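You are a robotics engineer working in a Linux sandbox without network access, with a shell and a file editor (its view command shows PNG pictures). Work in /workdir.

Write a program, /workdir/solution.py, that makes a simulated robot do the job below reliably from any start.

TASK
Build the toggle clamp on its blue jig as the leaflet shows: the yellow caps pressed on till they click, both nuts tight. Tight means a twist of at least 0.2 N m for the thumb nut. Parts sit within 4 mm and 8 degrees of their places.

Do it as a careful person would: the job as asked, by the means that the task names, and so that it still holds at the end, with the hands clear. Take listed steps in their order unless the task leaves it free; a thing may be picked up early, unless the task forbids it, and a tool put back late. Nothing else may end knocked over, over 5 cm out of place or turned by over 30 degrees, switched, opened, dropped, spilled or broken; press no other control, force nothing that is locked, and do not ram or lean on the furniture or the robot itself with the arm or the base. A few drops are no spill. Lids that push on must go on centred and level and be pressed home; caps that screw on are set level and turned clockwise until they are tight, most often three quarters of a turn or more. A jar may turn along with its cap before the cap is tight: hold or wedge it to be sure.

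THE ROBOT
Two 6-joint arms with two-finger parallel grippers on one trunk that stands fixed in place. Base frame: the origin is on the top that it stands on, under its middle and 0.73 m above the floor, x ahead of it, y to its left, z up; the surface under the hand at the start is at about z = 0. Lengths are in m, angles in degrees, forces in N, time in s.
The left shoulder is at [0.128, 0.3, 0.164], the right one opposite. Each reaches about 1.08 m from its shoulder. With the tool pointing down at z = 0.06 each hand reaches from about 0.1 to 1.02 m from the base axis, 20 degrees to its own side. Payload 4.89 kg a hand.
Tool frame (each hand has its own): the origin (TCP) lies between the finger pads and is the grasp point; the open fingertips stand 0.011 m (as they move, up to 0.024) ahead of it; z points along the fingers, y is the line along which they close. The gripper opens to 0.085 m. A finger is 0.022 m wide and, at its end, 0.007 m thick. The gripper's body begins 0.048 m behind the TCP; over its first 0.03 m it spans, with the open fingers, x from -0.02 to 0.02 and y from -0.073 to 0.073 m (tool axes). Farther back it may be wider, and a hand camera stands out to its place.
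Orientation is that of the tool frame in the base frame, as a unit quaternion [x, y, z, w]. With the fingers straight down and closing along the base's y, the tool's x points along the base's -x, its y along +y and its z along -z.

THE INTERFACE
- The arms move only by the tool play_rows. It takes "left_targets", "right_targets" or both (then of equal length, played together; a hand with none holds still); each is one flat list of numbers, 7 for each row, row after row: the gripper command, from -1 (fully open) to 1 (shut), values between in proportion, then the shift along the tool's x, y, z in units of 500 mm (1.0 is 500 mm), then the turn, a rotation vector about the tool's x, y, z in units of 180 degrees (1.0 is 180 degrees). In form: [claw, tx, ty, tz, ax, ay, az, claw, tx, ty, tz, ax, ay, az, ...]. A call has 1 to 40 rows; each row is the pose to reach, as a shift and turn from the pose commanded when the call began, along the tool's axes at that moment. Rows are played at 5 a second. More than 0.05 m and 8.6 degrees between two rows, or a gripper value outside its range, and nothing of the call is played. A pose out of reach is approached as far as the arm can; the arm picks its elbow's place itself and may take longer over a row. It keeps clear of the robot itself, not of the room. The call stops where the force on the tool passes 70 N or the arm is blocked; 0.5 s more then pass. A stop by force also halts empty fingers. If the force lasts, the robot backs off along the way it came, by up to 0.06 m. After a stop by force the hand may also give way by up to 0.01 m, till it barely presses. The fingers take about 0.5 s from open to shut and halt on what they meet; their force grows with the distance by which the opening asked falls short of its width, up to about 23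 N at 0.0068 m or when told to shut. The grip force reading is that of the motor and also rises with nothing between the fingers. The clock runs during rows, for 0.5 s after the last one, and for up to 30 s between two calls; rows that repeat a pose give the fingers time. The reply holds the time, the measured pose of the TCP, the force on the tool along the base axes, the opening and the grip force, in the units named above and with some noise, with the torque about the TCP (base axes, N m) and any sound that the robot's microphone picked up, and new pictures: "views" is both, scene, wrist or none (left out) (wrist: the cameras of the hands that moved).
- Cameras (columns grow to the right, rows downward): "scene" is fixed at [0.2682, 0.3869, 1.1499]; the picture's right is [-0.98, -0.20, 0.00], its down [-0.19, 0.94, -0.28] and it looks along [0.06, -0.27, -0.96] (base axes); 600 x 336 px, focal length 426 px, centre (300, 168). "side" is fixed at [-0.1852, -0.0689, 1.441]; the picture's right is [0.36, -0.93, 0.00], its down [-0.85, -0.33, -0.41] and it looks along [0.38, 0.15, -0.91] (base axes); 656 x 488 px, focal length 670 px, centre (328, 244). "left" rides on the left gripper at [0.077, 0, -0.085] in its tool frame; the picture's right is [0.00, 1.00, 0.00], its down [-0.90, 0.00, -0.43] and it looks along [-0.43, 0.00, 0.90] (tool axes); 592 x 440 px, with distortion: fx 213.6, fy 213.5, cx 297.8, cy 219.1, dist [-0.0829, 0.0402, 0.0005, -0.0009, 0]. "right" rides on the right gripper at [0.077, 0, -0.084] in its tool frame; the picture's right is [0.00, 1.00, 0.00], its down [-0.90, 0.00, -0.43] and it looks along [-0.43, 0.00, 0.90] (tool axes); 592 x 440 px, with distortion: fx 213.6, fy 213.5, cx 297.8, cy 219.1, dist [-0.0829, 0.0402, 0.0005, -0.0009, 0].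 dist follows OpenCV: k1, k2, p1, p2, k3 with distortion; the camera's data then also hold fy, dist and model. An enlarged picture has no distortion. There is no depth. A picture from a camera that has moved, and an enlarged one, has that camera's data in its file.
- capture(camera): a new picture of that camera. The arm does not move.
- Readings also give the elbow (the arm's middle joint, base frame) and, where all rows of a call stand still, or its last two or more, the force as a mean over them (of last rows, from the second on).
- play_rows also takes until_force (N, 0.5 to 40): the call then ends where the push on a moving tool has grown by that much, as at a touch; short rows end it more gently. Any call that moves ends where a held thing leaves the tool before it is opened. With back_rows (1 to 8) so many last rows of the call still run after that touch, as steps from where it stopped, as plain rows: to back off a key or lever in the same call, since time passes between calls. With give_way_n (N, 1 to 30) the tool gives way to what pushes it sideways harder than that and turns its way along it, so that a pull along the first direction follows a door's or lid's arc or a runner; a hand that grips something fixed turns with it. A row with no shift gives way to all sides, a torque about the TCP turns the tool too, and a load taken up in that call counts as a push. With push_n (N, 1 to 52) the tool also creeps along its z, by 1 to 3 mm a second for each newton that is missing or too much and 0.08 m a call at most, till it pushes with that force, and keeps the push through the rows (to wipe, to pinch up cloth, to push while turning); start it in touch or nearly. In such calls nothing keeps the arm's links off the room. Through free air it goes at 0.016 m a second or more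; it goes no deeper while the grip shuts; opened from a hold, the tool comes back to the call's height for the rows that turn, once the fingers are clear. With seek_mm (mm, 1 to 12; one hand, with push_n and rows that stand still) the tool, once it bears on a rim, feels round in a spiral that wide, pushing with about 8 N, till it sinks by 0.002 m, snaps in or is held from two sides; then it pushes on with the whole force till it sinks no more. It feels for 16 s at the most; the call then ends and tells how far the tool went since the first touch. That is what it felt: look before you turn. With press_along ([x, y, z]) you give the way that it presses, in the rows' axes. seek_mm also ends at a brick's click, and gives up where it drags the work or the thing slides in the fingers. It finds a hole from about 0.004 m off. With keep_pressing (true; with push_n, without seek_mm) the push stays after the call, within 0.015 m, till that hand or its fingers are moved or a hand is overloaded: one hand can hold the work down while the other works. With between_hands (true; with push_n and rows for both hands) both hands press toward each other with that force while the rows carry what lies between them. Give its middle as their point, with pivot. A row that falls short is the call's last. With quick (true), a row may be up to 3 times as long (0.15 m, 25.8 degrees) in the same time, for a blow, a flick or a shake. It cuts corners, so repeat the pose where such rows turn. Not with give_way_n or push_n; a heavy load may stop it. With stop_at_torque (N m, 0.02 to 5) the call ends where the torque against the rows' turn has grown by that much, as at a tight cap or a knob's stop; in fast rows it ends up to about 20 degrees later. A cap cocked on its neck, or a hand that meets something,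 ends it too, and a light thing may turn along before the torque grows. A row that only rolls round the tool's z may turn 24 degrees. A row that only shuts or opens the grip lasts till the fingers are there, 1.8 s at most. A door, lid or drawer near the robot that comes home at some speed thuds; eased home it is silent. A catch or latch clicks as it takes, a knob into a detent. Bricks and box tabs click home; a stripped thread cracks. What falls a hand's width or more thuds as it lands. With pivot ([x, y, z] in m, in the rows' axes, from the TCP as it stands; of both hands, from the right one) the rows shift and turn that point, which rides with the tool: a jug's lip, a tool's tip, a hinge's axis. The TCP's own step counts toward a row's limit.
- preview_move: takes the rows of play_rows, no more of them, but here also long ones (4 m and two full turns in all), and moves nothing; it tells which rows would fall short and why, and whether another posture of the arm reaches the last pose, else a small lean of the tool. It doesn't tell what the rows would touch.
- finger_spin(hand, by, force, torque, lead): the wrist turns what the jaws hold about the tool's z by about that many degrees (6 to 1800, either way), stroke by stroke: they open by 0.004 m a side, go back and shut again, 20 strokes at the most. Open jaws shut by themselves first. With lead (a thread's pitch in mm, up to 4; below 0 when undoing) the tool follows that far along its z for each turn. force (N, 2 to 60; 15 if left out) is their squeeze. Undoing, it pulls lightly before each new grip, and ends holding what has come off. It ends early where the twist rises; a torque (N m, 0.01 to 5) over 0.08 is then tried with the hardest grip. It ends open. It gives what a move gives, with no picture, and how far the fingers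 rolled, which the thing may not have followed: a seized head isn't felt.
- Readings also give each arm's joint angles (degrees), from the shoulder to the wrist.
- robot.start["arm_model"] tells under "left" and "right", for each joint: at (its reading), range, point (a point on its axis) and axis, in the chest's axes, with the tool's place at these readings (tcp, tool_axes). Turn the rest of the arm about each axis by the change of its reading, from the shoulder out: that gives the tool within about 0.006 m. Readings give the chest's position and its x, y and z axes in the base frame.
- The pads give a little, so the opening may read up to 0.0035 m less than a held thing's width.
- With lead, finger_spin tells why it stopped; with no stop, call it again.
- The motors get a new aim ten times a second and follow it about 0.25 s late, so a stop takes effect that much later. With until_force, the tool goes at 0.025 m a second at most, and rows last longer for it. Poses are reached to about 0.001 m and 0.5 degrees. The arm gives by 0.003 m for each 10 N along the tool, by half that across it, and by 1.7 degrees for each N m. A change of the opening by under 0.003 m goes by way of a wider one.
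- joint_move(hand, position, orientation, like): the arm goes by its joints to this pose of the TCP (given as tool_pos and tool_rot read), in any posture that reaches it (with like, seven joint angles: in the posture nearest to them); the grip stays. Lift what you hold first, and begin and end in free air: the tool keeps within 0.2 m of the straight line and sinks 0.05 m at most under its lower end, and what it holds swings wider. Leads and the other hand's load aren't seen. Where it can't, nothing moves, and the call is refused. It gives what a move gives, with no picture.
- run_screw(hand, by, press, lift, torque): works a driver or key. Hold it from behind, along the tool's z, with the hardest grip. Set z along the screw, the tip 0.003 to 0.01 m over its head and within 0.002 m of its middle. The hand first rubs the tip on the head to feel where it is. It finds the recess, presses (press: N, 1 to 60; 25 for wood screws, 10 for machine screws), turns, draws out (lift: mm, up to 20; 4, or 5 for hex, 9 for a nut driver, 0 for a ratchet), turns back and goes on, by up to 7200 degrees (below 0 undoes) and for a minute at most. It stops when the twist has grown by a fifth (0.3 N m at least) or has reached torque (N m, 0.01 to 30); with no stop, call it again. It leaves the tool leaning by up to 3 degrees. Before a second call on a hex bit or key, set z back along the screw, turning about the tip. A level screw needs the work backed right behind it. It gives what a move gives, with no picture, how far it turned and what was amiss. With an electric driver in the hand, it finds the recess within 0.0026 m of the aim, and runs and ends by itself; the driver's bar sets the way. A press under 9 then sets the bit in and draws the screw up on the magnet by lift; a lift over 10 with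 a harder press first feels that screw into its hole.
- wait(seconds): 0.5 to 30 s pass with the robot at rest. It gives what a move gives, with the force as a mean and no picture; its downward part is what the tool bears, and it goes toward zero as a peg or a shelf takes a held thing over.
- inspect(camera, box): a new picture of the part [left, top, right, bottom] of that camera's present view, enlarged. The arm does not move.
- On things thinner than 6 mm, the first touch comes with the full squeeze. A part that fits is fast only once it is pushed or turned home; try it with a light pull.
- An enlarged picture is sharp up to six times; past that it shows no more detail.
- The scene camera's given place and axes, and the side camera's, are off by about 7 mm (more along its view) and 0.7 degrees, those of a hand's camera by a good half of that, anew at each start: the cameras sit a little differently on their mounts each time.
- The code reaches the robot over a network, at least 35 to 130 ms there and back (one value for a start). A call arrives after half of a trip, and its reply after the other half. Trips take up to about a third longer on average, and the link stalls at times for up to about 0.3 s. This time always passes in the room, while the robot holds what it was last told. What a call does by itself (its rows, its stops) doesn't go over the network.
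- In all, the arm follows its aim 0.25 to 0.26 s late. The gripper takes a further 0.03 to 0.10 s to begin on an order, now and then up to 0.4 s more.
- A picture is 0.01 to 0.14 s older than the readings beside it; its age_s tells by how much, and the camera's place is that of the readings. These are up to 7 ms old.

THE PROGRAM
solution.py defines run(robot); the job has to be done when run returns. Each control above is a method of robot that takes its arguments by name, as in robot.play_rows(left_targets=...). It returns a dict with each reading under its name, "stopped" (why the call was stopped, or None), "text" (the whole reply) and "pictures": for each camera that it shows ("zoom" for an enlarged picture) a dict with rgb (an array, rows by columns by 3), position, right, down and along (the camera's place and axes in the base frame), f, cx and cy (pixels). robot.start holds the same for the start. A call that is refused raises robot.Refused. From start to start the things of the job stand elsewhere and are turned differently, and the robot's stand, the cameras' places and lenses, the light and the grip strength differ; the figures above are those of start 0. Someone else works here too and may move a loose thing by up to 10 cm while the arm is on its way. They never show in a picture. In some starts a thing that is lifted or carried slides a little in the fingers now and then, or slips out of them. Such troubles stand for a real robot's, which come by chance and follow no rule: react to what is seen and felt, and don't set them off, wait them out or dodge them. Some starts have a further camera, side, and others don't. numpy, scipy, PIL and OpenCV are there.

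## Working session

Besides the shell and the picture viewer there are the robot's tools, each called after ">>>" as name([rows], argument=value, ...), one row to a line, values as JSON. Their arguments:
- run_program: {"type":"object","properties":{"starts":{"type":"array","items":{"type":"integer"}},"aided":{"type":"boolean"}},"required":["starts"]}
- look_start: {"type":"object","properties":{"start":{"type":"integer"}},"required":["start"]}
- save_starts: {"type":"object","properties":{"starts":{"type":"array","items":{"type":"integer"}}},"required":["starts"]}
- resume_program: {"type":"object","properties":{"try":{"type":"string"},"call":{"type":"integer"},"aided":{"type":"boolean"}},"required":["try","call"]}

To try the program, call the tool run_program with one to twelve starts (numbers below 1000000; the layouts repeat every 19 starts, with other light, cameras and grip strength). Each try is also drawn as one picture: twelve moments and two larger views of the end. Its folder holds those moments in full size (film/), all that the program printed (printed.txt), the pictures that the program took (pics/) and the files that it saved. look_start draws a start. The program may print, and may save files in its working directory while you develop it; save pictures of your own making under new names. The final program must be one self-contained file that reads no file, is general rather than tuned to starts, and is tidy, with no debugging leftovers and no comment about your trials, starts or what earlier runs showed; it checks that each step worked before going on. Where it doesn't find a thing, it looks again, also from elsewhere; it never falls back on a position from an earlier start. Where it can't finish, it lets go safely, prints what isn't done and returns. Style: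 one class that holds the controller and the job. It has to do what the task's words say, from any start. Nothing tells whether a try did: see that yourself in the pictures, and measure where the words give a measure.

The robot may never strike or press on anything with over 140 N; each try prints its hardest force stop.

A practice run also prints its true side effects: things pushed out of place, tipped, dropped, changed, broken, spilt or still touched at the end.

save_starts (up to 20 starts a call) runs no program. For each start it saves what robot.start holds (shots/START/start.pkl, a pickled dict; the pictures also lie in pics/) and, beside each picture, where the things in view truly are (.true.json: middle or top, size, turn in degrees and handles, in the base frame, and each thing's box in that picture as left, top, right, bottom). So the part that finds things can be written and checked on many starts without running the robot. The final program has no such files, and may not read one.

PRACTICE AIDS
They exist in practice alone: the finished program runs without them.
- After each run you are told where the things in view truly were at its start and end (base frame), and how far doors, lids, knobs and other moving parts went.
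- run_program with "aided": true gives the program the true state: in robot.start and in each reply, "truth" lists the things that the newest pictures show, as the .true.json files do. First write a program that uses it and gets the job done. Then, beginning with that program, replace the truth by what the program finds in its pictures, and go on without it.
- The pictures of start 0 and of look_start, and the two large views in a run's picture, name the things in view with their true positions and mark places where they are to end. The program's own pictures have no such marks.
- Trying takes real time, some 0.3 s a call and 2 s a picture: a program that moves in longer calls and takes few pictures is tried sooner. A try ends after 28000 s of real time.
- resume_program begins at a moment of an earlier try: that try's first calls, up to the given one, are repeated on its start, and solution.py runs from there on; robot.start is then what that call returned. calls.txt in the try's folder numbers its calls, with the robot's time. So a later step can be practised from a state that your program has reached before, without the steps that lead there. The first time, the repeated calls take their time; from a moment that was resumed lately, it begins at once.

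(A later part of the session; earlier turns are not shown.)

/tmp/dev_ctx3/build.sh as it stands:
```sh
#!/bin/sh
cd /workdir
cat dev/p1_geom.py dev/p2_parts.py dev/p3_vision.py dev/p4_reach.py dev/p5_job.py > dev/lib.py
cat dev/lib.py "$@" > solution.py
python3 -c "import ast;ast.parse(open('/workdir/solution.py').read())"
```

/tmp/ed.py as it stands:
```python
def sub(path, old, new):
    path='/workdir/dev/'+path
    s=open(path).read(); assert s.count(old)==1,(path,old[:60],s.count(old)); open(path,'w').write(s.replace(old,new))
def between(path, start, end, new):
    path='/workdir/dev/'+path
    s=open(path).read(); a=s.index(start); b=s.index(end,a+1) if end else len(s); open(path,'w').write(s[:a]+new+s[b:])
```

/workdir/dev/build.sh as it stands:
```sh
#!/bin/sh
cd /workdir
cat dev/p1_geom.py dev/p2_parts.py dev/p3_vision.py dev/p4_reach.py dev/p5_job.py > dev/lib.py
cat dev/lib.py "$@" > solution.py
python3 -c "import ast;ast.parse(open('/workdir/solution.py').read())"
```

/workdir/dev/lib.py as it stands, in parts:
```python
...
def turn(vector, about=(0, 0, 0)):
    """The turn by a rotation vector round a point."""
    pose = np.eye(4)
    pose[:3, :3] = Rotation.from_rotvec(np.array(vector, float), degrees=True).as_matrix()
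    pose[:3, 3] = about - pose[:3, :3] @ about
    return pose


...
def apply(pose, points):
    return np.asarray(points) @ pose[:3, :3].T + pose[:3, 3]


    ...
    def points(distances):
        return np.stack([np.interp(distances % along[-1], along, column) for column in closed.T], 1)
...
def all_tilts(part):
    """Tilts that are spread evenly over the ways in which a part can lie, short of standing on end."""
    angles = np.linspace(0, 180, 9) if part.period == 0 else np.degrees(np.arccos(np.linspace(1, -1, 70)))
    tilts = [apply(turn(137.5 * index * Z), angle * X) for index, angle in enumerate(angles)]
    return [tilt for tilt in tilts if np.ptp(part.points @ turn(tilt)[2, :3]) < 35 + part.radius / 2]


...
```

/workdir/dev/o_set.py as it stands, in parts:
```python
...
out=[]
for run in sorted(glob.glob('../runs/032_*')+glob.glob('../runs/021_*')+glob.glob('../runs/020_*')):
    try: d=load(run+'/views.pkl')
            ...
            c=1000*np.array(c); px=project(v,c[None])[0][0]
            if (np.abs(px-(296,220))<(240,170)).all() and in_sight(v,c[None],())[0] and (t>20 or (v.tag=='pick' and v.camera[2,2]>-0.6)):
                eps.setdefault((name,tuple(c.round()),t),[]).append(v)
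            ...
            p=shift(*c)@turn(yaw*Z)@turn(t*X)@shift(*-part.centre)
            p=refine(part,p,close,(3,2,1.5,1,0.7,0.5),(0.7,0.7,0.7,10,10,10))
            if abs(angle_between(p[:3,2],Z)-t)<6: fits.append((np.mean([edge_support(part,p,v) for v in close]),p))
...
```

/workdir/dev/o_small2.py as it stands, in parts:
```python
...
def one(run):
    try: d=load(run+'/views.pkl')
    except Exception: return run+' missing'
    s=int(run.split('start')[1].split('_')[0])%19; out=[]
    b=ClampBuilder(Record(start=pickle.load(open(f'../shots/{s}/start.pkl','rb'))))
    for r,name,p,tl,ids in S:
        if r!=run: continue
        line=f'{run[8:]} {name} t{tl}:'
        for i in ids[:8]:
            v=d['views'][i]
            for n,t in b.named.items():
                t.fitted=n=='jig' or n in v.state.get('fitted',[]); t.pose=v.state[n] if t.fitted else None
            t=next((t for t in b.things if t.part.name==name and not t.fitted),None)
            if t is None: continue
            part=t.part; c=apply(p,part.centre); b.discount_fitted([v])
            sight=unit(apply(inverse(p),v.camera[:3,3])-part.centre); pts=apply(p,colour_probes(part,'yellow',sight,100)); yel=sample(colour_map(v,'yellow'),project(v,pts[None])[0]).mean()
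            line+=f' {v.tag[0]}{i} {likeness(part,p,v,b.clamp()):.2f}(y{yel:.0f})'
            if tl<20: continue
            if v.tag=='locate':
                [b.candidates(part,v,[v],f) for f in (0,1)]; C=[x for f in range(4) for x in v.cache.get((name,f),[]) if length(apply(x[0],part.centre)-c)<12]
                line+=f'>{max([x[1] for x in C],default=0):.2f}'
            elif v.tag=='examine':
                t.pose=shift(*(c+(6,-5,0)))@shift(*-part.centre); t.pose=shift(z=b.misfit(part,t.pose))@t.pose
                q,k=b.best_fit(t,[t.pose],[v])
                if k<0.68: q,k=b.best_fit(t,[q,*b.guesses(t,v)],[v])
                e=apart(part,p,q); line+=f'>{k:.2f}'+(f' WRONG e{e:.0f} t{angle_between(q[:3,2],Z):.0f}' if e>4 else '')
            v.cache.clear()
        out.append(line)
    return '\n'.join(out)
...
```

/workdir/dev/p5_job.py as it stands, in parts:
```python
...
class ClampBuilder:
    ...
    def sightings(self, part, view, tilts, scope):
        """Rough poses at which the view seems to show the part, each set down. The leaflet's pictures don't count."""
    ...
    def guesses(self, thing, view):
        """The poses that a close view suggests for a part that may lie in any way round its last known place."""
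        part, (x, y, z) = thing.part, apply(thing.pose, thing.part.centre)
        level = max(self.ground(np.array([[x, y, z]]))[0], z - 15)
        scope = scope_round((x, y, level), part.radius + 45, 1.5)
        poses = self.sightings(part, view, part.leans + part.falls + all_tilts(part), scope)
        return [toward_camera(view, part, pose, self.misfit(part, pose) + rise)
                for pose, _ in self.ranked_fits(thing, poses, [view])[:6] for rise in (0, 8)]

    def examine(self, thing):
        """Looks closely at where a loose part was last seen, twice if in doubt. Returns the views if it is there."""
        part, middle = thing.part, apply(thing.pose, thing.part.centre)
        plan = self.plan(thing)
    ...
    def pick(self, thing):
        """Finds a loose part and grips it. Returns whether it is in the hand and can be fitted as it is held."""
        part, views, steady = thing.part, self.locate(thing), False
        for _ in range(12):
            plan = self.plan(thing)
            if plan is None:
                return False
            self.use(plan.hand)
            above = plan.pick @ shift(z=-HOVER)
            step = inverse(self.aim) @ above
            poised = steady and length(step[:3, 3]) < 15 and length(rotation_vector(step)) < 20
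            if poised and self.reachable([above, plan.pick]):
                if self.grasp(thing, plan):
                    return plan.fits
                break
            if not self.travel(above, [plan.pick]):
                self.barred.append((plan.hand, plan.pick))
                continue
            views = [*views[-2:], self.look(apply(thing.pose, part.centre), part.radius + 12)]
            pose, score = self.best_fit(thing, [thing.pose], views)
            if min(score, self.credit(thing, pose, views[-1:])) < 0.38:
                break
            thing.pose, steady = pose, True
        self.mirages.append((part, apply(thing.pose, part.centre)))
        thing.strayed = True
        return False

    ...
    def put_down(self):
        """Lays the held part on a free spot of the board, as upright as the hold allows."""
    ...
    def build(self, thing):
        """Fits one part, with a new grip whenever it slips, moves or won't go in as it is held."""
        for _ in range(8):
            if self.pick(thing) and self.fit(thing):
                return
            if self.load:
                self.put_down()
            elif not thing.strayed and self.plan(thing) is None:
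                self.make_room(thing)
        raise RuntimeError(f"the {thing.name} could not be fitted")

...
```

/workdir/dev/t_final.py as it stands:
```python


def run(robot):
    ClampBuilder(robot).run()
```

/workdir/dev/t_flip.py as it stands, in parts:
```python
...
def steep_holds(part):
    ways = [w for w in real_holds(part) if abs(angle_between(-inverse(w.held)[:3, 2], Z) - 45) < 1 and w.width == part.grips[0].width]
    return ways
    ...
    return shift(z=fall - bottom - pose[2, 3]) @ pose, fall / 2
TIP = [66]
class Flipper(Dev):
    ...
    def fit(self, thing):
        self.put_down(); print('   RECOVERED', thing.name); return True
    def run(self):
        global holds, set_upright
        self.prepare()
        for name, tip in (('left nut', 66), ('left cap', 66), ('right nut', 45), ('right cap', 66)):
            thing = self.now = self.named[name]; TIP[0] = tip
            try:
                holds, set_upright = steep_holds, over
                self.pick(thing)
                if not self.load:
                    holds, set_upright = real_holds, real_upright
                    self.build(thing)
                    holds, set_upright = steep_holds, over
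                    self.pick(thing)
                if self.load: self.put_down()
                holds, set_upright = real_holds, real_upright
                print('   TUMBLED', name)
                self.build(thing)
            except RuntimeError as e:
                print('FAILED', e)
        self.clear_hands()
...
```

View /workdir/tmp/a.png

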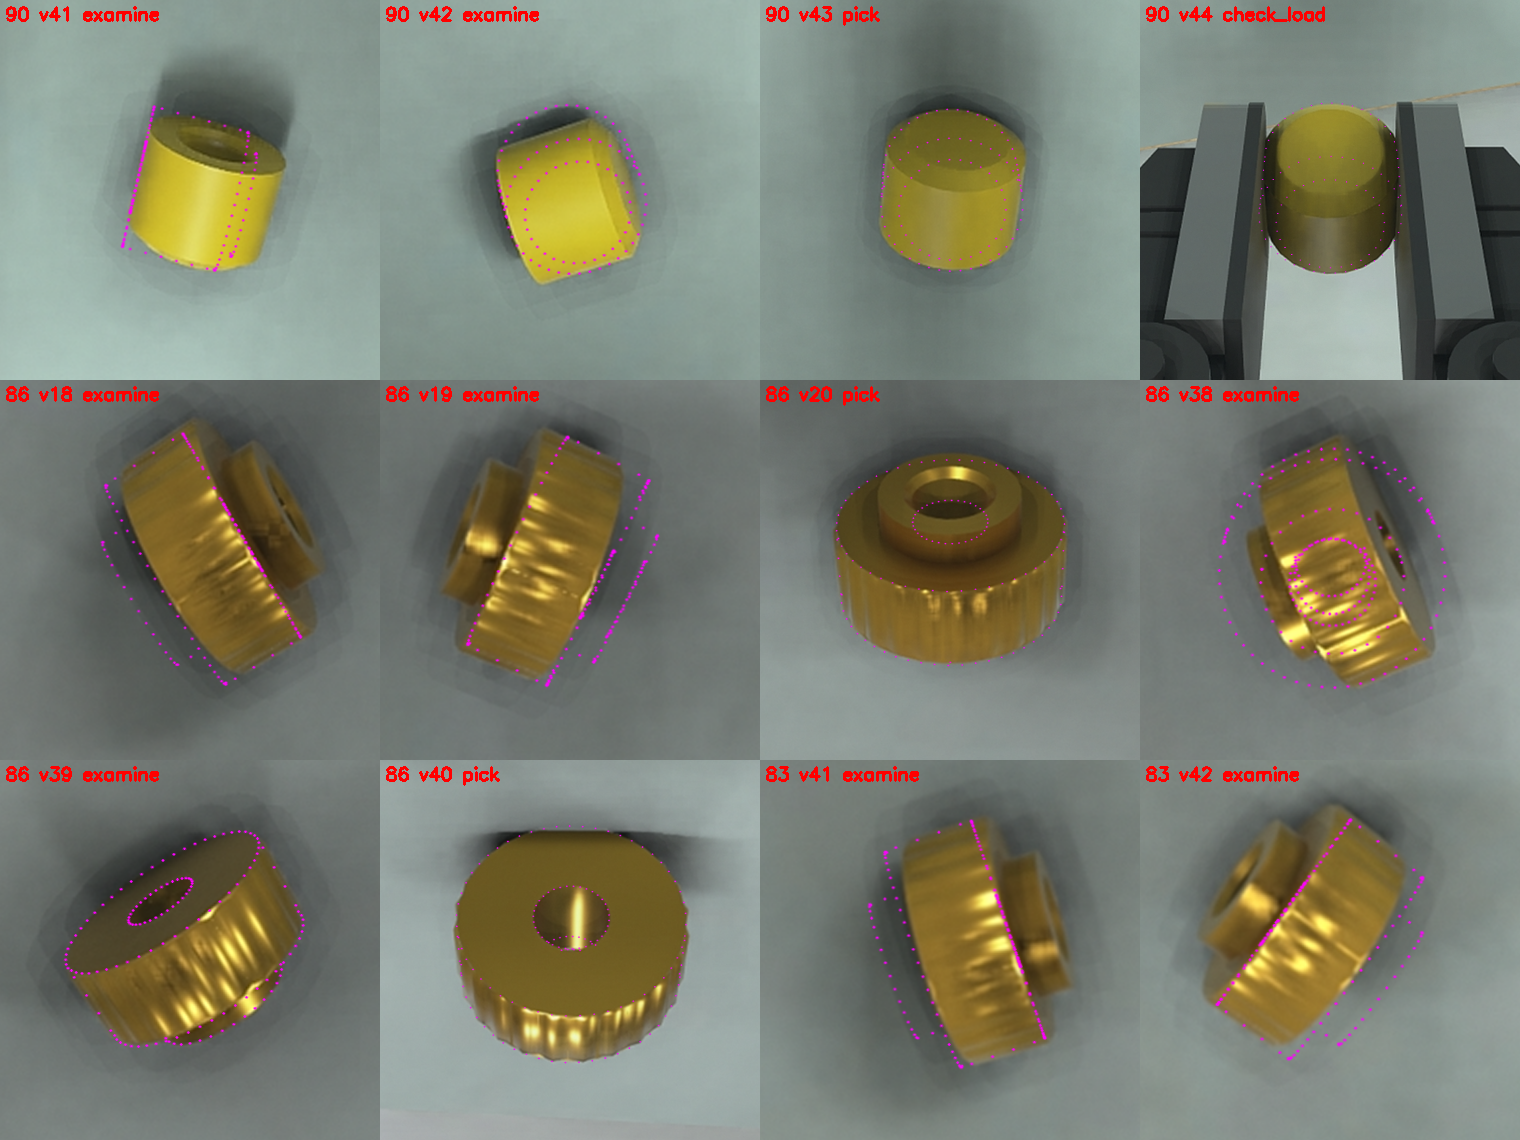

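```bash
cd /workdir/dev && python - <<'E'
from ed import *
sub('p5_job.py','''        poses = self.sightings(part, view, part.leans + part.falls + all_tilts(part), scope)
''','''        poses = self.sightings(part, view, part.leans + part.falls + all_tilts(part), scope)
        if part.period == 0:
            # From above, a round part on its side looks much the same whichever way it points.
            drum = part.probes["yellow"][:, :3].mean(0)
            poses += [turn(yaw * Z, apply(pose, drum)) @ pose
                      for pose in poses if abs(pose[2, 2]) < 0.1 for yaw in range(30, 360, 30)]
''')
sub('o_set.py',"glob.glob('../runs/032_*')+glob.glob('../runs/021_*')+glob.glob('../runs/020_*')","glob.glob('../runs/03[2-4]_*')+glob.glob('../runs/021_start26')")
sub('o_set.py',"(t>20 or (v.tag=='pick' and v.camera[2,2]>-0.6))","t>20")
sub('o_set.py',"(3,2,1.5,1,0.7,0.5)","(2,2,1.5,1,0.7,0.5)")
sub('o_small2.py',"(y{yel:.0f})","")
E
cd .. && dev/build.sh dev/t_final.py && cd dev && python o_set.py | grep nofit; time timeout 550 python o_small2.py
```

```text
021_start26 nut t90: l86 0.62>0.69 e87 0.69>0.53 WRONG e35 t100 e88 0.70>0.68 p89 0.82 p90 0.80
021_start26 nut t180: l92 0.68>0.59 e93 0.62>0.63 e94 0.66>0.70 p95 0.63 l96 0.59>0.55 e97 0.69>0.70 p98 0.73
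021_start26 nut t39: l104 0.66>0.64 e105 0.92>0.92 p106 0.84
032_start83 nut t180: e18 0.63>0.63 e19 0.66>0.67 p20 0.78
032_start83 nut t90: e22 0.66>0.74 e23 0.67>0.66 p24 0.83 l25 0.49>0.53 e26 0.73>0.74 p27 0.82
032_start83 cap t90: e35 0.82>0.84 p36 0.75 p37 0.86
032_start83 cap t180: e52 0.77>0.84 l53 0.72>0.83 e60 0.77>0.83 e61 0.81>0.85
032_start86 nut t180: e18 0.63>0.70 p19 0.81 p20 0.74
032_start86 nut t90: e22 0.66>0.71 p23 0.81
032_start86 nut t90: e36 0.62>0.73 p37 0.78
032_start90 nut t90: e34 0.64>0.72 e35 0.83>0.84 l36 0.58>0.52 e37 0.65>0.73 e38 0.72>0.53 WRONG e9 t77 p39 0.77
033_start83 nut t180: e18 0.62>0.63 e19 0.64>0.66 p20 0.76
033_start83 nut t90: e22 0.51>0.54 WRONG e6 t94 e23 0.75>0.74 p24 0.85
033_start83 cap t88: e32 0.79>0.82 p33 0.86
033_start83 nut t90: e41 0.69>0.56 WRONG e35 t98 e42 0.73>0.68 p43 0.71
033_start83 nut t180: e45 0.54>0.64 e46 0.66>0.70 p47 0.76
033_start83 nut t90: e49 0.74>0.72 p50 0.79
033_start83 cap t88: e58 0.70>0.80 p59 0.81
033_start85 nut t180: e18 0.64>0.66 e19 0.68>0.72 p20 0.79
033_start85 nut t90: e22 0.75>0.78 p23 0.77
033_start85 cap t90: e31 0.82>0.86 p32 0.81
033_start85 nut t90: e40 0.64>0.65 e41 0.81>0.79 p42 0.75
033_start85 cap t88: e49 0.65>0.81 p50 0.86
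033_start86 nut t90: e18 0.72>0.73 e19 0.67>0.60 p20 0.74
033_start86 cap t88: e28 0.82>0.84 p29 0.90 p30 0.90
033_start86 nut t90: e38 0.65>0.61 WRONG e8 t96 e39 0.78>0.78 p40 0.80
033_start86 cap t90: e53 0.81>0.89 p54 0.85 p55 0.88
033_start90 nut t180: e25 0.63>0.65 e26 0.66>0.70 p27 0.76 p28 0.79
033_start90 nut t90: e30 0.65>0.46 WRONG e9 t96 e31 0.72>0.77 p32 0.84
033_start90 cap t88: e41 0.75>0.77 WRONG e22 t93 e42 0.87>0.88 p43 0.91
033_start90 nut t90: e48 0.70>0.74 p49 0.85 p50 0.71
033_start90 cap t88: e58 0.80>0.82 p59 0.92
real	1m45.425s
user	3m21.822s
sys	0m0.365s
```

```bash
cd /workdir/dev && python - <<'E'
from ed import *
sub('p5_job.py','''        for _ in range(8):
            if self.pick(thing) and self.fit(thing):''','''        for _ in range(12):
            if self.pick(thing) and self.fit(thing):''')
sub('t_flip.py','Z) - 45) < 1','Z) - PITCH[0]) < 1')
sub('t_flip.py','TIP = [66]','TIP = [66]; PITCH = [45]')
sub('t_flip.py',"(('left nut', 66), ('left cap', 66), ('right nut', 45), ('right cap', 66))","(('left cap', 45), ('right cap', 45), ('right nut', 45))")
sub('t_flip.py',"TIP[0] = tip\n","TIP[0] = tip; PITCH[0] = 45\n")
sub('t_flip.py','''                if self.load: self.put_down()
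                holds, set_upright = real''','''                if self.load: self.put_down()
                if 'cap' in name:
                    PITCH[0] = 120; self.pick(thing)
                    if self.load: self.put_down()
                holds, set_upright = real''')
E
cd .. && dev/build.sh dev/t_dev.py dev/t_flip.py
```

```text
(no output)
```

>>> run_program(starts=[90,85], aided=true)

```text
start 90: the program ran to its end; ended at 411 s after 254 calls; force stops 0; side effects: none; picture: runs/034_start90/film.png
truly, at the start (base frame, m): clamp foot middle [0.267, 0.305, 0.032], turned 88.0 degrees; clamp arm middle [0.435, 0.216, 0.025], turned -1.0 degrees; short link middle [0.179, 0.236, 0.015], turned 151.0 degrees; clamp handle middle [0.465, -0.376, 0.017], turned 68.0 degrees; cover strap middle [0.54, -0.007, 0.014], turned -155.0 degrees; pivot cap middle [0.219, -0.151, 0.016], turned -117.0 degrees; pivot cap middle [0.303, -0.325, 0.016], turned -175.0 degrees; thumb nut middle [0.189, -0.262, 0.007], turned -53.0 degrees; thumb nut middle [0.197, -0.351, 0.007], turned 129.0 degrees; toggle clamp leaflet middle [0.645, 0.31, 0.133], turned -90.0 degrees; clamp jig middle [0.351, -0.03, 0.025], turned -90.0 degrees; toggle clamp kit board middle [0.373, -0.03, 0.006], turned -90.0 degrees
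truly, at the end (base frame, m): clamp foot middle [0.267, 0.305, 0.032], turned 88.0 degrees; clamp arm middle [0.435, 0.216, 0.025], turned -1.0 degrees; short link middle [0.179, 0.236, 0.015], turned 151.0 degrees; clamp handle middle [0.465, -0.376, 0.017], turned 68.0 degrees; cover strap middle [0.54, -0.007, 0.014], turned -155.0 degrees; pivot cap middle [0.283, -0.22, 0.016], turned -78.0 degrees; pivot cap middle [0.314, -0.311, 0.016], turned 115.0 degrees; thumb nut middle [0.343, -0.25, 0.017], turned -53.0 degrees; thumb nut middle [0.197, -0.351, 0.007], turned 129.0 degrees

start 85: the program ran to its end; ended at 576 s after 406 calls; force stops 0; side effects: none; picture: runs/034_start85/film.png
truly, at the start (base frame, m): clamp foot middle [0.25, 0.31, 0.032], turned 31.0 degrees; clamp arm middle [0.456, 0.245, 0.025], turned 100.0 degrees; short link middle [0.557, 0.047, 0.02], turned -72.0 degrees; clamp handle middle [0.507, -0.239, 0.017], turned -147.0 degrees; cover strap middle [0.175, 0.026, 0.014], turned 161.0 degrees; pivot cap middle [0.25, -0.317, 0.016], turned 157.0 degrees; pivot cap middle [0.251, -0.23, 0.016], turned 83.0 degrees; thumb nut middle [0.165, -0.132, 0.007], turned 127.0 degrees; thumb nut middle [0.498, -0.089, 0.017], turned 69.0 degrees; toggle clamp leaflet middle [0.645, 0.36, 0.133], turned -90.0 degrees; clamp jig middle [0.35, 0.02, 0.025], turned -90.0 degrees; toggle clamp kit board middle [0.373, 0.02, 0.006], turned -90.0 degrees
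truly, at the end (base frame, m): clamp foot middle [0.25, 0.31, 0.032], turned 31.0 degrees; clamp arm middle [0.456, 0.245, 0.025], turned 100.0 degrees; short link middle [0.558, 0.047, 0.02], turned -72.0 degrees; clamp handle middle [0.507, -0.239, 0.017], turned -147.0 degrees; cover strap middle [0.175, 0.026, 0.014], turned 161.0 degrees; pivot cap middle [0.282, -0.229, 0.016], turned 5.0 degrees; pivot cap middle [0.314, -0.292, 0.016], turned 47.0 degrees; thumb nut middle [0.344, -0.2, 0.017], turned 83.0 degrees; thumb nut middle [0.498, -0.089, 0.017], turned 69.0 degrees
```

```bash
cd /workdir; dev/fl 034 90 85
```

```text
== 90
 [62] grasp left cap left fits False cost 28.9 yaw -60 lean 45 w 16 True   was []
 NO PLAN left cap [283.6 -220. 16.3] y-94.8 t0
 [77] fit v18 examine left cap 1 [285.1 -220.1 17.7] y-77.9 t20.6 0.52 [0.52] [-0.34 0.09 0.94]
 NO PLAN left cap [285.9 -220. 17.9] y-92.1 t89.9
 TUMBLED left cap
 [91] grasp left cap left fits False cost 25.1 yaw 178 lean 0 w 16.1 True   was [90]
 [112] grasp left cap left fits True cost 0.1 yaw 60 lean 0 w 15.9 True   was []
 RECOVERED left cap
 [134] grasp right cap left fits False cost 28.9 yaw 90 lean 45 w 15.8 True   was []
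 NO PLAN right cap [313.8 -309.9 16.3] y150.9 t0
 [148] fit v30 examine right cap 1 [314.3 -308.4 17.9] y141.8 t25.9 0.51 [0.51] [-0.01 -0.44 0.9 ]
 NO PLAN right cap [314.5 -307.9 17.9] y-25.9 t90
 TUMBLED right cap
 [161] grasp right cap left fits False cost 25.1 yaw -116 lean 0 w 16 True   was [90]
 [182] grasp right cap left fits True cost 2.8 yaw 90 lean 0 w 15.6 True   was []
 RECOVERED right cap
 [200] fit v39 pick right nut 1 [189. -261.9 6.9] y-0.3 t1.4 0.58 [0.26 0.89] [0.02 0. 1. ]
 [204] grasp right nut left fits False cost 25.1 yaw -29 lean 44 w 25.3 True   was []
 TUMBLED right nut
 [223] grasp right nut left fits False cost 22.3 yaw -28 lean 30 w 25.4 True   was [90]
 [242] grasp right nut left fits True cost 0.1 yaw 60 lean 1 w 24.6 True   was []
 RECOVERED right nut
end 254 411.3 586 cpu 49
== 85
 [73] grasp left cap left fits False cost 29 yaw -30 lean 45 w 85.2 False   was []
 [78] search v17 left cap [310.3 -274.9 15.1] y0.9 t1.7
 [88] grasp left cap left fits True cost 0.1 yaw 60 lean 0 w 15.8 True   was []
 RECOVERED left cap
 [111] grasp left cap left fits False cost 28.9 yaw 1 lean 45 w 15.5 True   was []
 NO PLAN left cap [313.3 -290. 16.3] y44.8 t0
 [124] fit v24 examine left cap 1 [316. -284.9 24. ] y45.2 t18.2 0.40 [0.49] [-0.12 -0.29 0.95]
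 [137] grasp left cap right fits False cost 24.8 yaw 123 lean 32 w 15.9 True   was [88]
 TUMBLED left cap
 [172] grasp left cap right fits False cost 62.5 yaw 120 lean 45 w 15.7 True   was [180]
 [184] fit v33 examine left cap 1 [313.4 -290.8 20.1] y-137.3 t19.2 0.48 [0.49] [0.16 -0.29 0.94]
 [194] grasp left cap right fits False cost 25.1 yaw 124 lean 0 w 15.5 True   was [90]
 [213] grasp left cap right fits True cost 2.7 yaw 150 lean 0 w 15.6 True   was []
 RECOVERED left cap
 [239] grasp right cap right fits False cost 29 yaw -30 lean 45 w 15.7 True   was []
 [242] load v42 True 0.51 [-0.73 0.09 0.01] [-0.88 1.2 -0.54] w 15.7
 NO PLAN right cap [283.2 -230.1 16.3] y33.1 t0
 [252] fit v43 examine right cap 1 [281.9 -234.4 18.3] y41.2 t26.4 0.49 [0.5] [-0.02 -0.44 0.9 ]
 [260] grasp right cap right fits False cost 24.5 yaw -60 lean 30 w 15.5 True   was [90]
 TUMBLED right cap
 [287] grasp right cap right fits False cost 62.5 yaw -30 lean 45 w 15.9 True   was [180]
 [303] fit v50 examine right cap 1 [284.3 -229. 18.2] y-130.1 t19.5 0.45 [0.45] [0.13 -0.31 0.94]
 [310] grasp right cap right fits False cost 23.3 yaw -59 lean 13 w 15.8 True   was [88]
 [329] grasp right cap right fits True cost 0 yaw -120 lean 0 w 16 True   was []
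 RECOVERED right cap
 [352] grasp right nut right fits False cost 25.3 yaw -30 lean 45 w 25.5 True   was []
 TUMBLED right nut
 [376] grasp right nut right fits False cost 22.2 yaw -30 lean 30 w 25.4 True   was [90]
 [395] grasp right nut right fits True cost 0.1 yaw -120 lean 0 w 25.7 True   was []
 RECOVERED right nut
end 406 575.8 810 cpu 69
```

```bash
cd /workdir && dev/build.sh dev/t_final.py && wc solution.py && awk 'length>120' solution.py | wc -l && (python -m pyflakes solution.py || true) && grep -n -i -E "truth|trial|start [0-9]|debug|open\(|pickle|imwrite|earlier" solution.py | head -20
```

```text
 1732 11431 92339 solution.py
0
python3.13: No module named pyflakes
```

```bash
cd /workdir && sed -n 1,420p solution.py
```

```text
"""Builds the toggle clamp on its jig.

The hand cameras find the jig and the loose parts by matching models of their shapes to the pictures. Each part is
then gripped, measured in the hand, lowered over its pins by feel and checked in its seat, in the leaflet's order.
Lengths are in mm, angles in degrees, forces in N, and poses are 4x4 matrices.
"""
import functools
import itertools
import re
from types import SimpleNamespace as Record

import cv2
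import numpy as np
from scipy.spatial import cKDTree
from scipy.spatial.distance import cdist
from scipy.spatial.transform import Rotation

X, Y, Z = np.eye(3)


# ---------------------------------------------------------------- poses

def shift(x=0.0, y=0.0, z=0.0):
    pose = np.eye(4)
    pose[:3, 3] = x, y, z
    return pose


def turn(vector, about=(0, 0, 0)):
    """The turn by a rotation vector round a point."""
    pose = np.eye(4)
    pose[:3, :3] = Rotation.from_rotvec(np.array(vector, float), degrees=True).as_matrix()
    pose[:3, 3] = about - pose[:3, :3] @ about
    return pose


def inverse(pose):
    back = np.eye(4)
    back[:3, :3] = pose[:3, :3].T
    back[:3, 3] = -pose[:3, :3].T @ pose[:3, 3]
    return back


def apply(pose, points):
    return np.asarray(points) @ pose[:3, :3].T + pose[:3, 3]


def rotation_vector(pose):
    return Rotation.from_matrix(pose[:3, :3]).as_rotvec(degrees=True)


def unit(vectors):
    return vectors / np.maximum(np.linalg.norm(vectors, axis=-1, keepdims=True), 1e-9)


def length(vector):
    return float(np.linalg.norm(vector))


def angle_between(a, b):
    return float(np.degrees(np.arctan2(length(np.cross(a, b)), np.dot(a, b))))


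def heading(vector):
    return float(np.degrees(np.arctan2(vector[1], vector[0])))


def wrap(angle):
    return (angle + 180) % 360 - 180


def ramp(value, low, high):
    return np.clip((value - low) / (high - low), 0, 1)


def thinned(points, count):
    """Evenly chosen points, that many at the most."""
    return points[::1 + len(points) // count]


def placed_at(pose, point):
    """The pose's orientation at another point."""
    moved = pose.copy()
    moved[:3, 3] = point
    return moved


# ---------------------------------------------------------------- shapes

def circle(centre, radius):
    angles = np.linspace(0, 2 * np.pi, 40, endpoint=False)
    return np.asarray(centre, float) + radius * np.c_[np.cos(angles), np.sin(angles)]


def rounded(corners, radii):
    """A polygon with filleted corners."""
    corners = np.asarray(corners, float)
    points = []
    for before, corner, after, radius in zip(np.roll(corners, 1, 0), corners, np.roll(corners, -1, 0),
                                             np.broadcast_to(radii, len(corners))):
        if radius == 0:
            points.append(corner)
            continue
        a, b = unit(before - corner), unit(after - corner)
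        half = np.arccos(a @ b) / 2
        centre = corner + unit(a + b) * radius / np.sin(half)
        first, last = (heading(corner + side * radius / np.tan(half) - centre) for side in (a, b))
        angles = np.radians(first + wrap(last - first) * np.linspace(0, 1, 10))
        points.extend(centre + radius * np.c_[np.cos(angles), np.sin(angles)])
    return np.array(points)


def rectangle(x0, x1, y0, y1, radii=0):
    return rounded([(x0, y0), (x1, y0), (x1, y1), (x0, y1)], radii)


def bar(joints, width, round_ends=True):
    """The outline of a flat bar along a line of joints, rounded outside each bend."""
    joints, half = np.array(joints, float), width / 2
    ways = unit(np.diff(joints, axis=0))
    if round_ends:
        joints[[0, -1]] += half * np.array([-ways[0], ways[-1]])
    into, out = np.vstack([ways[:1], ways]), np.vstack([ways, ways[-1:]])
    mitres = half * (into + out)[:, ::-1] * [1, -1] / (1 + (into * out).sum(1))[:, None]
    bends = np.sign(into[:, 0] * out[:, 1] - into[:, 1] * out[:, 0])
    right, left = half * (bends > 0), half * (bends < 0)
    right[[0, -1]] = left[[0, -1]] = 0.999 * half * round_ends
    return rounded(np.vstack([joints + mitres, (joints - mitres)[::-1]]), np.r_[right, left[::-1]])


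def resample(outline, spacing):
    """Evenly spaced points on a closed outline, and its direction at each."""
    closed = np.vstack([outline, outline[:1]])
    along = np.r_[0, np.cumsum(np.linalg.norm(np.diff(closed, axis=0), axis=1))]
    count = max(14, int(along[-1] / spacing))
    at = (np.arange(count) + 0.5) * along[-1] / count

    def points(distances):
        return np.stack([np.interp(distances % along[-1], along, column) for column in closed.T], 1)
    return points(at), unit(points(at + 0.4) - points(at - 0.4))


def prism(outline, z0, z1, holes=(), rims=(0.4, 1.0), sides=0.7, frame=np.eye(4), spacing=2.0):
    """An extruded outline. rims and sides tell how well its lower and upper rim and its side edges show."""
    low, high = np.r_[outline.min(0), z0], np.r_[outline.max(0), z1]
    mask = np.zeros(np.ceil((high - low)[1::-1] * 4).astype(int) + 1, np.uint8)
    rings = [outline] + [circle(centre, radius) for centre, radius in holes]
    for ring, value in zip(rings, [1] + [0] * len(holes)):
        cv2.fillPoly(mask, [np.round((ring - low[:2]) * 64).astype(np.int32)], value, shift=4)
    mask = cv2.erode(mask, np.ones((3, 3), np.uint8), borderValue=0)
    edges = [np.zeros((0, 7))]
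    for ring in rings:
        points, ways = resample(ring, spacing if ring is outline else spacing / 2)
        for z, weight in zip((z0, z1), rims):
            if weight:
                level = np.ones((len(points), 1))
                edges.append(np.c_[apply(frame, np.c_[points, z * level]),
                                   np.c_[ways, 0 * level] @ frame[:3, :3].T, weight * level])
    return Record(outline=outline, low=low, high=high, mask=mask > 0, frame=frame, back=inverse(frame),
                  edges=np.vstack(edges), sides=sides, spacing=spacing)


def pin(centre, radius, z0, z1, chamfer, sides=0.7):
    """A round pin with a chamfered tip."""
    return [prism(circle(centre, radius), z0, z1 - chamfer, rims=(0, 0.5), sides=sides),
            prism(circle(centre, radius - chamfer), z1 - chamfer, z1, rims=(0, 0.5), sides=0)]


def hidden(solids, pose, points, eye):
    """Which of the points a body at this pose hides from the eye."""
    result = np.zeros(len(points), bool)
    back = inverse(pose)
    for solid in solids:
        if solid.high[2] - solid.low[2] < 1:
            continue
        start = apply(solid.back @ back, points)
        way = apply(solid.back @ back, eye) - start
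        way[np.abs(way) < 1e-6] = 1e-6
        a, b = (solid.low + 0.2 - start) / way, (solid.high - 0.2 - start) / way
        enter, leave = np.maximum(np.minimum(a, b).max(1), 0), np.minimum(np.maximum(a, b).min(1), 1)
        meet = np.flatnonzero((enter < leave) & ~result)
        steps = enter[meet, None] + (leave - enter)[meet, None] * np.linspace(0, 1, 14)
        cells = ((start[meet, None, :2] + steps[..., None] * way[meet, None, :2] - solid.low[:2]) * 4 + 0.5).astype(int)
        result[meet] = solid.mask[cells[..., 1], cells[..., 0]].any(1)
    return result


def all_edges(solids, eye):
    """Rows of point, direction and weight: the rims, and the side edges that stand out from this eye."""
    edges = []
    for solid in solids:
        edges.append(solid.edges)
        if solid.sides:
            ways = np.roll(solid.outline, -1, 0) - solid.outline
            sight = apply(solid.back, eye)[:2] - solid.outline
            facing = ways[:, 0] * sight[:, 1] > ways[:, 1] * sight[:, 0]
            height = solid.high[2] - solid.low[2]
            count = max(1, int(height / solid.spacing / 1.5))
            levels = solid.low[2] + (np.arange(count) + 0.5) * height / count
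            points = [(*corner, z) for corner in solid.outline[facing != np.roll(facing, 1)] for z in levels]
            if points:
                edges.append(np.c_[apply(solid.frame, points),
                                   np.tile([*solid.frame[:3, 2], solid.sides], (len(points), 1))])
    return np.vstack(edges)


# ---------------------------------------------------------------- the kit
# Parts are drawn as they lie in the finished clamp: the origin is the left stud, z = 0 is a part's underside.

LEFT_STUD, RIGHT_STUD, ARM_PIN, LINK_PIN = np.array([(0.0, 0.0), (75.0, 0.0), (22.0, 30.0), (62.0, 42.0)])
ARM_END, HANDLE_END = np.array([(-79.2, 68.9), (147.5, 118.9)])
BORE = 4.25
BOARD_TOP, JIG_TOP = 10.0, 25.0


def painted(colour, solid):
    solid.colour = colour
    return solid


def body_points(solid, spacing):
    """Points all over a solid's surface, and rows of point and normal for its faces, well away from their rims."""
    low, high = solid.low, solid.high
    depth = cv2.distanceTransform(np.pad(solid.mask, 1).astype(np.uint8), cv2.DIST_L2, 3)[1:-1, 1:-1] / 4
    rows, columns = np.mgrid[spacing * 2:len(depth):spacing * 4, spacing * 2:depth.shape[1]:spacing * 4]
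    grid, depth = np.c_[columns.ravel(), rows.ravel()] / 4 + low[:2], depth[rows, columns].ravel()
    (rim, ways), inner = resample(solid.outline, spacing), grid[depth > min(2.5, depth.max() / 2)]

    def layer(points, z):
        return apply(solid.frame, np.c_[points, np.full(len(points), z)])
    surface = [layer(rim, z) for z in np.linspace(low[2], high[2], 2 + int((high[2] - low[2]) / spacing))]
    surface += [layer(grid[depth > 0], z) for z in (low[2], high[2])]
    winding = np.sign(cv2.contourArea(solid.outline.astype(np.float32), oriented=True))
    outward = winding * np.cross(np.c_[ways, np.zeros(len(ways))], Z)
    faces = [(layer(inner, high[2]), Z), (layer(inner, low[2]), -Z), (layer(rim, (low[2] + high[2]) / 2), outward)]
    return np.vstack(surface), np.vstack([np.c_[points, np.broadcast_to(normals @ solid.frame[:3, :3].T, points.shape)]
                                          for points, normals in faces])


def shape(name, solids, period=360, leans=(), falls=(), grips=(), spacing=2):
    """A rigid thing that looks the same when turned by period (0: round). It may lie leaning, or fallen over."""
    surfaces, probes = [], {}
    for solid in solids:
        surface, faces = body_points(solid, spacing)
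        surfaces.append(surface)
        if hasattr(solid, "colour"):
            probes[solid.colour] = faces
    points = np.vstack(surfaces)
    centre = (points.min(0) + points.max(0)) / 2
    return Record(name=name, solids=solids, period=period, points=points, probes=probes, centre=centre,
                  radius=np.linalg.norm(points - centre, axis=1).max(), grips=grips,
                  leans=[0 * Z, *leans], falls=list(falls),
                  symmetries=np.array([turn(angle * Z, centre) for angle in range(0, 360, period or 30)]))


def grip(point, along, width, depth, fits=True, roll=0):
    """Jaws shut on a width round a point, camera along a heading, tips depth past it. fits: good for fitting."""
    frame = shift(*point) @ turn(along * Z) @ turn((180 + roll) * X)
    return Record(frame=frame, width=width, depth=depth, fits=fits)


def pin_grips(centre, top):
    """Grips from all sides on a round pin, which serve to move a part out of a tight spot."""
    return [grip((*centre, top - 6), along, 7.8, 6, fits=False) for along in range(0, 180, 30)]


def face_grip(point, thickness):
    """A grip on the upper and lower face, which serves to turn a part that lies on its side."""
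    return grip(point, 0, thickness, 6, fits=False, roll=90)


def flat(point):
    return np.r_[point, 0.0]


def jig_shape():
    """The blue plate with the parts' printed outlines, and its posts as x, y, radius and height."""
    outlines = [rectangle(-16, 91, -42, 13), bar([ARM_END, LEFT_STUD, ARM_PIN], 18), bar([RIGHT_STUD, LINK_PIN], 18),
                bar([ARM_PIN, LINK_PIN, HANDLE_END], 18), rectangle(-25, 45, 109, 121)]
    marks = [prism(outline, 0.3, 0.3, rims=(0, 1), sides=0, spacing=3) for outline in outlines]
    for mark in marks:
        for other in outlines:
            if other is not mark.outline:
                mark.edges = mark.edges[[cv2.pointPolygonTest(other.astype(np.float32), tuple(edge[:2]), True) < -1
                                         for edge in mark.edges]]
    plate = prism(rectangle(-104.4, 164.3, -59.5, 134.3, 9.8), BOARD_TOP - JIG_TOP, 0,
                  rims=(0, 0.4), sides=0, spacing=8)
    posts = [(-19.45, -25, 3, 9), (94.45, -25, 3, 9), (-8, -45.35, 3, 9), (83, -45.35, 3, 9), (40, 16.3, 3, 4.7),
             (86, 16.3, 3, 4.7), (-72.2, 46.4, 3, 12), (-55.9, 65.1, 3, 12), (50.15, 38.35, 3, 11), (73.8, 45.6, 3, 11),
             (22, 30, 5.7, 4.2), (62, 42, 5.7, 5), (-64, 55.8, 7, 5), (138.5, 110.6, 7, 14.8)]
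    posts = [prism(circle((x, y), radius), 0, top, rims=(0, 0), sides=0) for x, y, radius, top in posts]
    return shape("jig", [painted("blue", plate), *marks, *posts], spacing=3)


def labels_shape():
    """The yellow labels on the board and on the jig, hatched so that their print counts among their edges."""
    return Record(solids=[prism(rectangle(x0, x1, y - half, y + half), z, z, rims=(0, 1), sides=0, spacing=4)
                          for x0, x1, y, z, widest in ((-35, 95, -88, BOARD_TOP - JIG_TOP, 7), (-25, 45, 115, 0.3, 6))
                          for half in np.linspace(0.6, widest, 6)])


def foot_shape():
    plate = prism(rectangle(-15.9, 90.9, -36.3, 12.9, (0, 0, 8, 8)), 0, 4.9)
    plate.edges = plate.edges[plate.edges[:, 1] > -36]
    flange = prism(rectangle(-15.9, 90.9, 0, 28, (0, 0, 1.5, 1.5)), 35.9, 41.9, rims=(1, 1), frame=turn(90 * X),
                   holes=[((3, 17), 3.4), ((72, 17), 3.4)])
    studs = pin(LEFT_STUD, 3.95, 5, 45, 1.1) + pin(RIGHT_STUD, 3.95, 5, 45, 1.1)
    return shape("foot", [painted("steel", plate), flange] + studs, leans=[11 * X, -11 * X, 7 * Y, -7 * Y],
                 falls=[90 * X, 157 * X, -103 * X, 90 * Y, -90 * Y],
                 grips=[grip((x, -38.9, 18), 0, 6, 9) for x in (37.5, 25, 50)]
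                 + [grip((x, -38.9, 18), 0, 6, 9, fits=False) for x in (-6, 81)] + [face_grip((37.5, 4, 2.5), 5)]
                 + [grip((37.5, -14.5, 4), 0, 54.8, 6, fits=False)]
                 + pin_grips(LEFT_STUD, 40) + pin_grips(RIGHT_STUD, 40))


def arm_shape():
    way = unit(ARM_END)
    bolt = shift(*(ARM_END - 1.2 * way), 6.3) @ turn((heading(way) + 90) * Z) @ turn(90 * Y)
    solids = [painted("black", prism(bar([ARM_END, LEFT_STUD, ARM_PIN], 18), 0, 12, holes=[(LEFT_STUD, BORE)])),
              *pin(ARM_PIN, 3.9, 12, 30.7, 1.35),
              prism(circle((0, 0), 2.9), -15.8, 23.6, rims=(0.3, 0), sides=0.3, frame=bolt),
              prism(circle((0, 0), 5), 23.6, 36.2, rims=(0.3, 0.3), sides=0.3, frame=bolt)]
    return shape("arm", solids, falls=[(139, -73, 0), (3, -171, 0), (-98, 43, 0), (82, -39, 0)],
                 grips=[grip((*(along * way), 6), heading(-way), 18, 4.3) for along in (38, 50, 62)]
                 + [face_grip((*(45 * way), 6), 12)] + pin_grips(ARM_PIN, 30))


def link_shape():
    way, middle = unit(LINK_PIN - RIGHT_STUD), (LINK_PIN + RIGHT_STUD) / 2
    solids = [painted("yellow", prism(bar([RIGHT_STUD, LINK_PIN], 18), 0, 12, holes=[(RIGHT_STUD, BORE)])),
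              *pin(LINK_PIN, 3.9, 12, 30.7, 1.35)]
    return shape("link", solids, falls=[90 * flat(way), -90 * flat(way), (156, 33, 0)],
                 grips=[grip((*(middle - back * way), 6), heading(-way), 18, 4.3) for back in (2, 7)]
                 + [grip((*middle, 6), heading(way) + 90, 62, 4.3, fits=False), face_grip((*(middle - 8 * way), 6), 12)]
                 + pin_grips(LINK_PIN, 30))


def handle_shape():
    way = unit(HANDLE_END - LINK_PIN)
    neck = shift(*LINK_PIN) @ turn(heading(way) * Z)
    plate = prism(bar([ARM_PIN, LINK_PIN, LINK_PIN + 38 * way], 18), 2, 12, holes=[(ARM_PIN, BORE), (LINK_PIN, BORE)])
    plate.edges = plate.edges[(plate.edges[:, :2] - LINK_PIN) @ way < 27]
    sleeve = prism(rectangle(28.2, 114.9, -10.8, 10.8, 3.5), 2.5, 11.3, rims=(0.4, 0.6), sides=0, frame=neck)
    return shape("handle", [painted("steel", plate), painted("red", sleeve)],
                 falls=[180 * X, (67, 60, 0), (-72, -52, 0)],
                 grips=[grip((*(LINK_PIN + along * way), 7), heading(-way), 21.7, 4.8, fits=along < 50)
                        for along in (34, 44, 80)]
                 + [grip((*(ARM_PIN + LINK_PIN) / 2, 7), heading(ARM_PIN - LINK_PIN), 18, 4.8, fits=False)]
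                 + [face_grip((*(LINK_PIN + 40 * way), 7), 8.8)])


def strap_shape():
    holes = [(LEFT_STUD, BORE), (RIGHT_STUD, BORE)]
    solids = [painted("steel", prism(bar([LEFT_STUD, RIGHT_STUD], 19), 10.2, 16.2, holes=holes, rims=(0.6, 1)))]
    solids += [prism(circle(hole[0], 8), 0.4, 10.2, holes=[hole], rims=(0.5, 0)) for hole in holes]
    return shape("strap", solids, period=180, leans=[8 * Y], falls=[180 * X, 87 * X],
                 grips=[grip((x, 0, 13.2), 0, 19, 6, fits=x < 50) for x in (42, 33, 70)]
                 + [face_grip((37.5, 0, 13.2), 6), grip((37.5, 0, 11.7), 0, 19, 0, fits=False)])


def cap_shape():
    solids = [prism(circle((0, 0), 8), 0, 11, holes=[((0, 0), 4.1)], rims=(0.6, 0), sides=1, spacing=1.2),
              painted("yellow", prism(circle((0, 0), 8), 1, 11, rims=(0, 1), sides=0, spacing=1.2)),
              prism(circle((0, 0), 6), 11, 12.5, rims=(0, 0.4), sides=0, spacing=1.2)]
    return shape("cap", solids, period=0, falls=[90 * X, 180 * X, 45 * X],
                 grips=[grip((0, 0, 6), 0, 16, 4.3), face_grip((0, 0, 6.25), 12.5)])


def nut_shape():
    solids = [painted("yellow", prism(circle((0, 0), 12.85), 3.7, 14, holes=[((0, 0), BORE)], spacing=1.5)),
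              prism(circle((0, 0), 8), 0, 3.7, holes=[((0, 0), 4.8)], rims=(0.7, 0), spacing=1.5)]
    return shape("nut", solids, period=0, falls=[25 * X, 50 * X, 90 * X, 180 * X],
                 grips=[grip((0, 0, 9), 0, 26, 5.5), grip((0, 0, 7.5), 0, 26, 3.5, fits=False, roll=180),
                        face_grip((0, 0, 7), 14), grip((0, 0, 1.8), 0, 16, 1.2, fits=False, roll=180)])


def tip_reach(opening):
    """How far the fingertips stand ahead of the TCP."""
    return np.sqrt(57 ** 2 - (opening / 2 - 5.5) ** 2) - 32.85


@functools.lru_cache(maxsize=None)
def gripper_shape(opening):
    """The fingers, their links and the palm in the tool frame, for an opening in whole mm."""
    tip, inner = tip_reach(opening), opening / 2
    upright = np.array([[0, 0, 1, 0], [1, 0, 0, 0], [0, 1, 0, 0], [0, 0, 0, 1.0]])
    links = np.array([(inner - 0.5, tip - 38), (inner + 15, tip - 37), (inner + 31, tip - 44),
                      (max(inner + 31, 62), -75), (1, -75), (1, -55)])
    pieces = [(rectangle(inner, inner + 7, tip - 38, tip), 11),
              (rectangle(inner + 6, inner + 13.5, tip - 38, tip - 6), 8),
              (links, 20), (rectangle(0, 37, -85, -48), 20)]
    return shape("gripper", [prism(outline * [side, 1], -half, half, rims=(0, 0), sides=0, frame=upright)
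                             for outline, half in pieces for side in (1, -1)], spacing=3)


# ---------------------------------------------------------------- seeing
# A view holds an undistorted picture, its camera's pose, the gripper that stands in front of it,
# and the known bodies whose edges are not to be taken for those of another part.

COLOURS = ("yellow", "red", "blue", "black", "steel")
UNSEEN = 38  # what a cue is worth, out of 255, where the picture doesn't show the room


def project(view, points):
    local = apply(inverse(view.camera), points)
    depth = np.maximum(local[..., 2:], 1.0)
    return local[..., :2] / depth * view.f + view.centre, depth[..., 0]


def on_level(view, pixels, z):
    """Where the rays through these pixels meet the height z."""
    rays = np.c_[(np.asarray(pixels, float) - view.centre) / view.f, np.ones(len(pixels))] @ view.camera[:3, :3].T
    eye = view.camera[:3, 3]
    return eye + rays * (z - eye[2]) / np.minimum(rays[:, 2:], -0.3)


def toward_camera(view, part, pose, rise):
    """The pose moved along the line of sight, so that it rises by that much."""
    way = view.camera[:3, 3] - apply(pose, part.centre)
    return shift(*way / way[2] * rise) @ pose
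```

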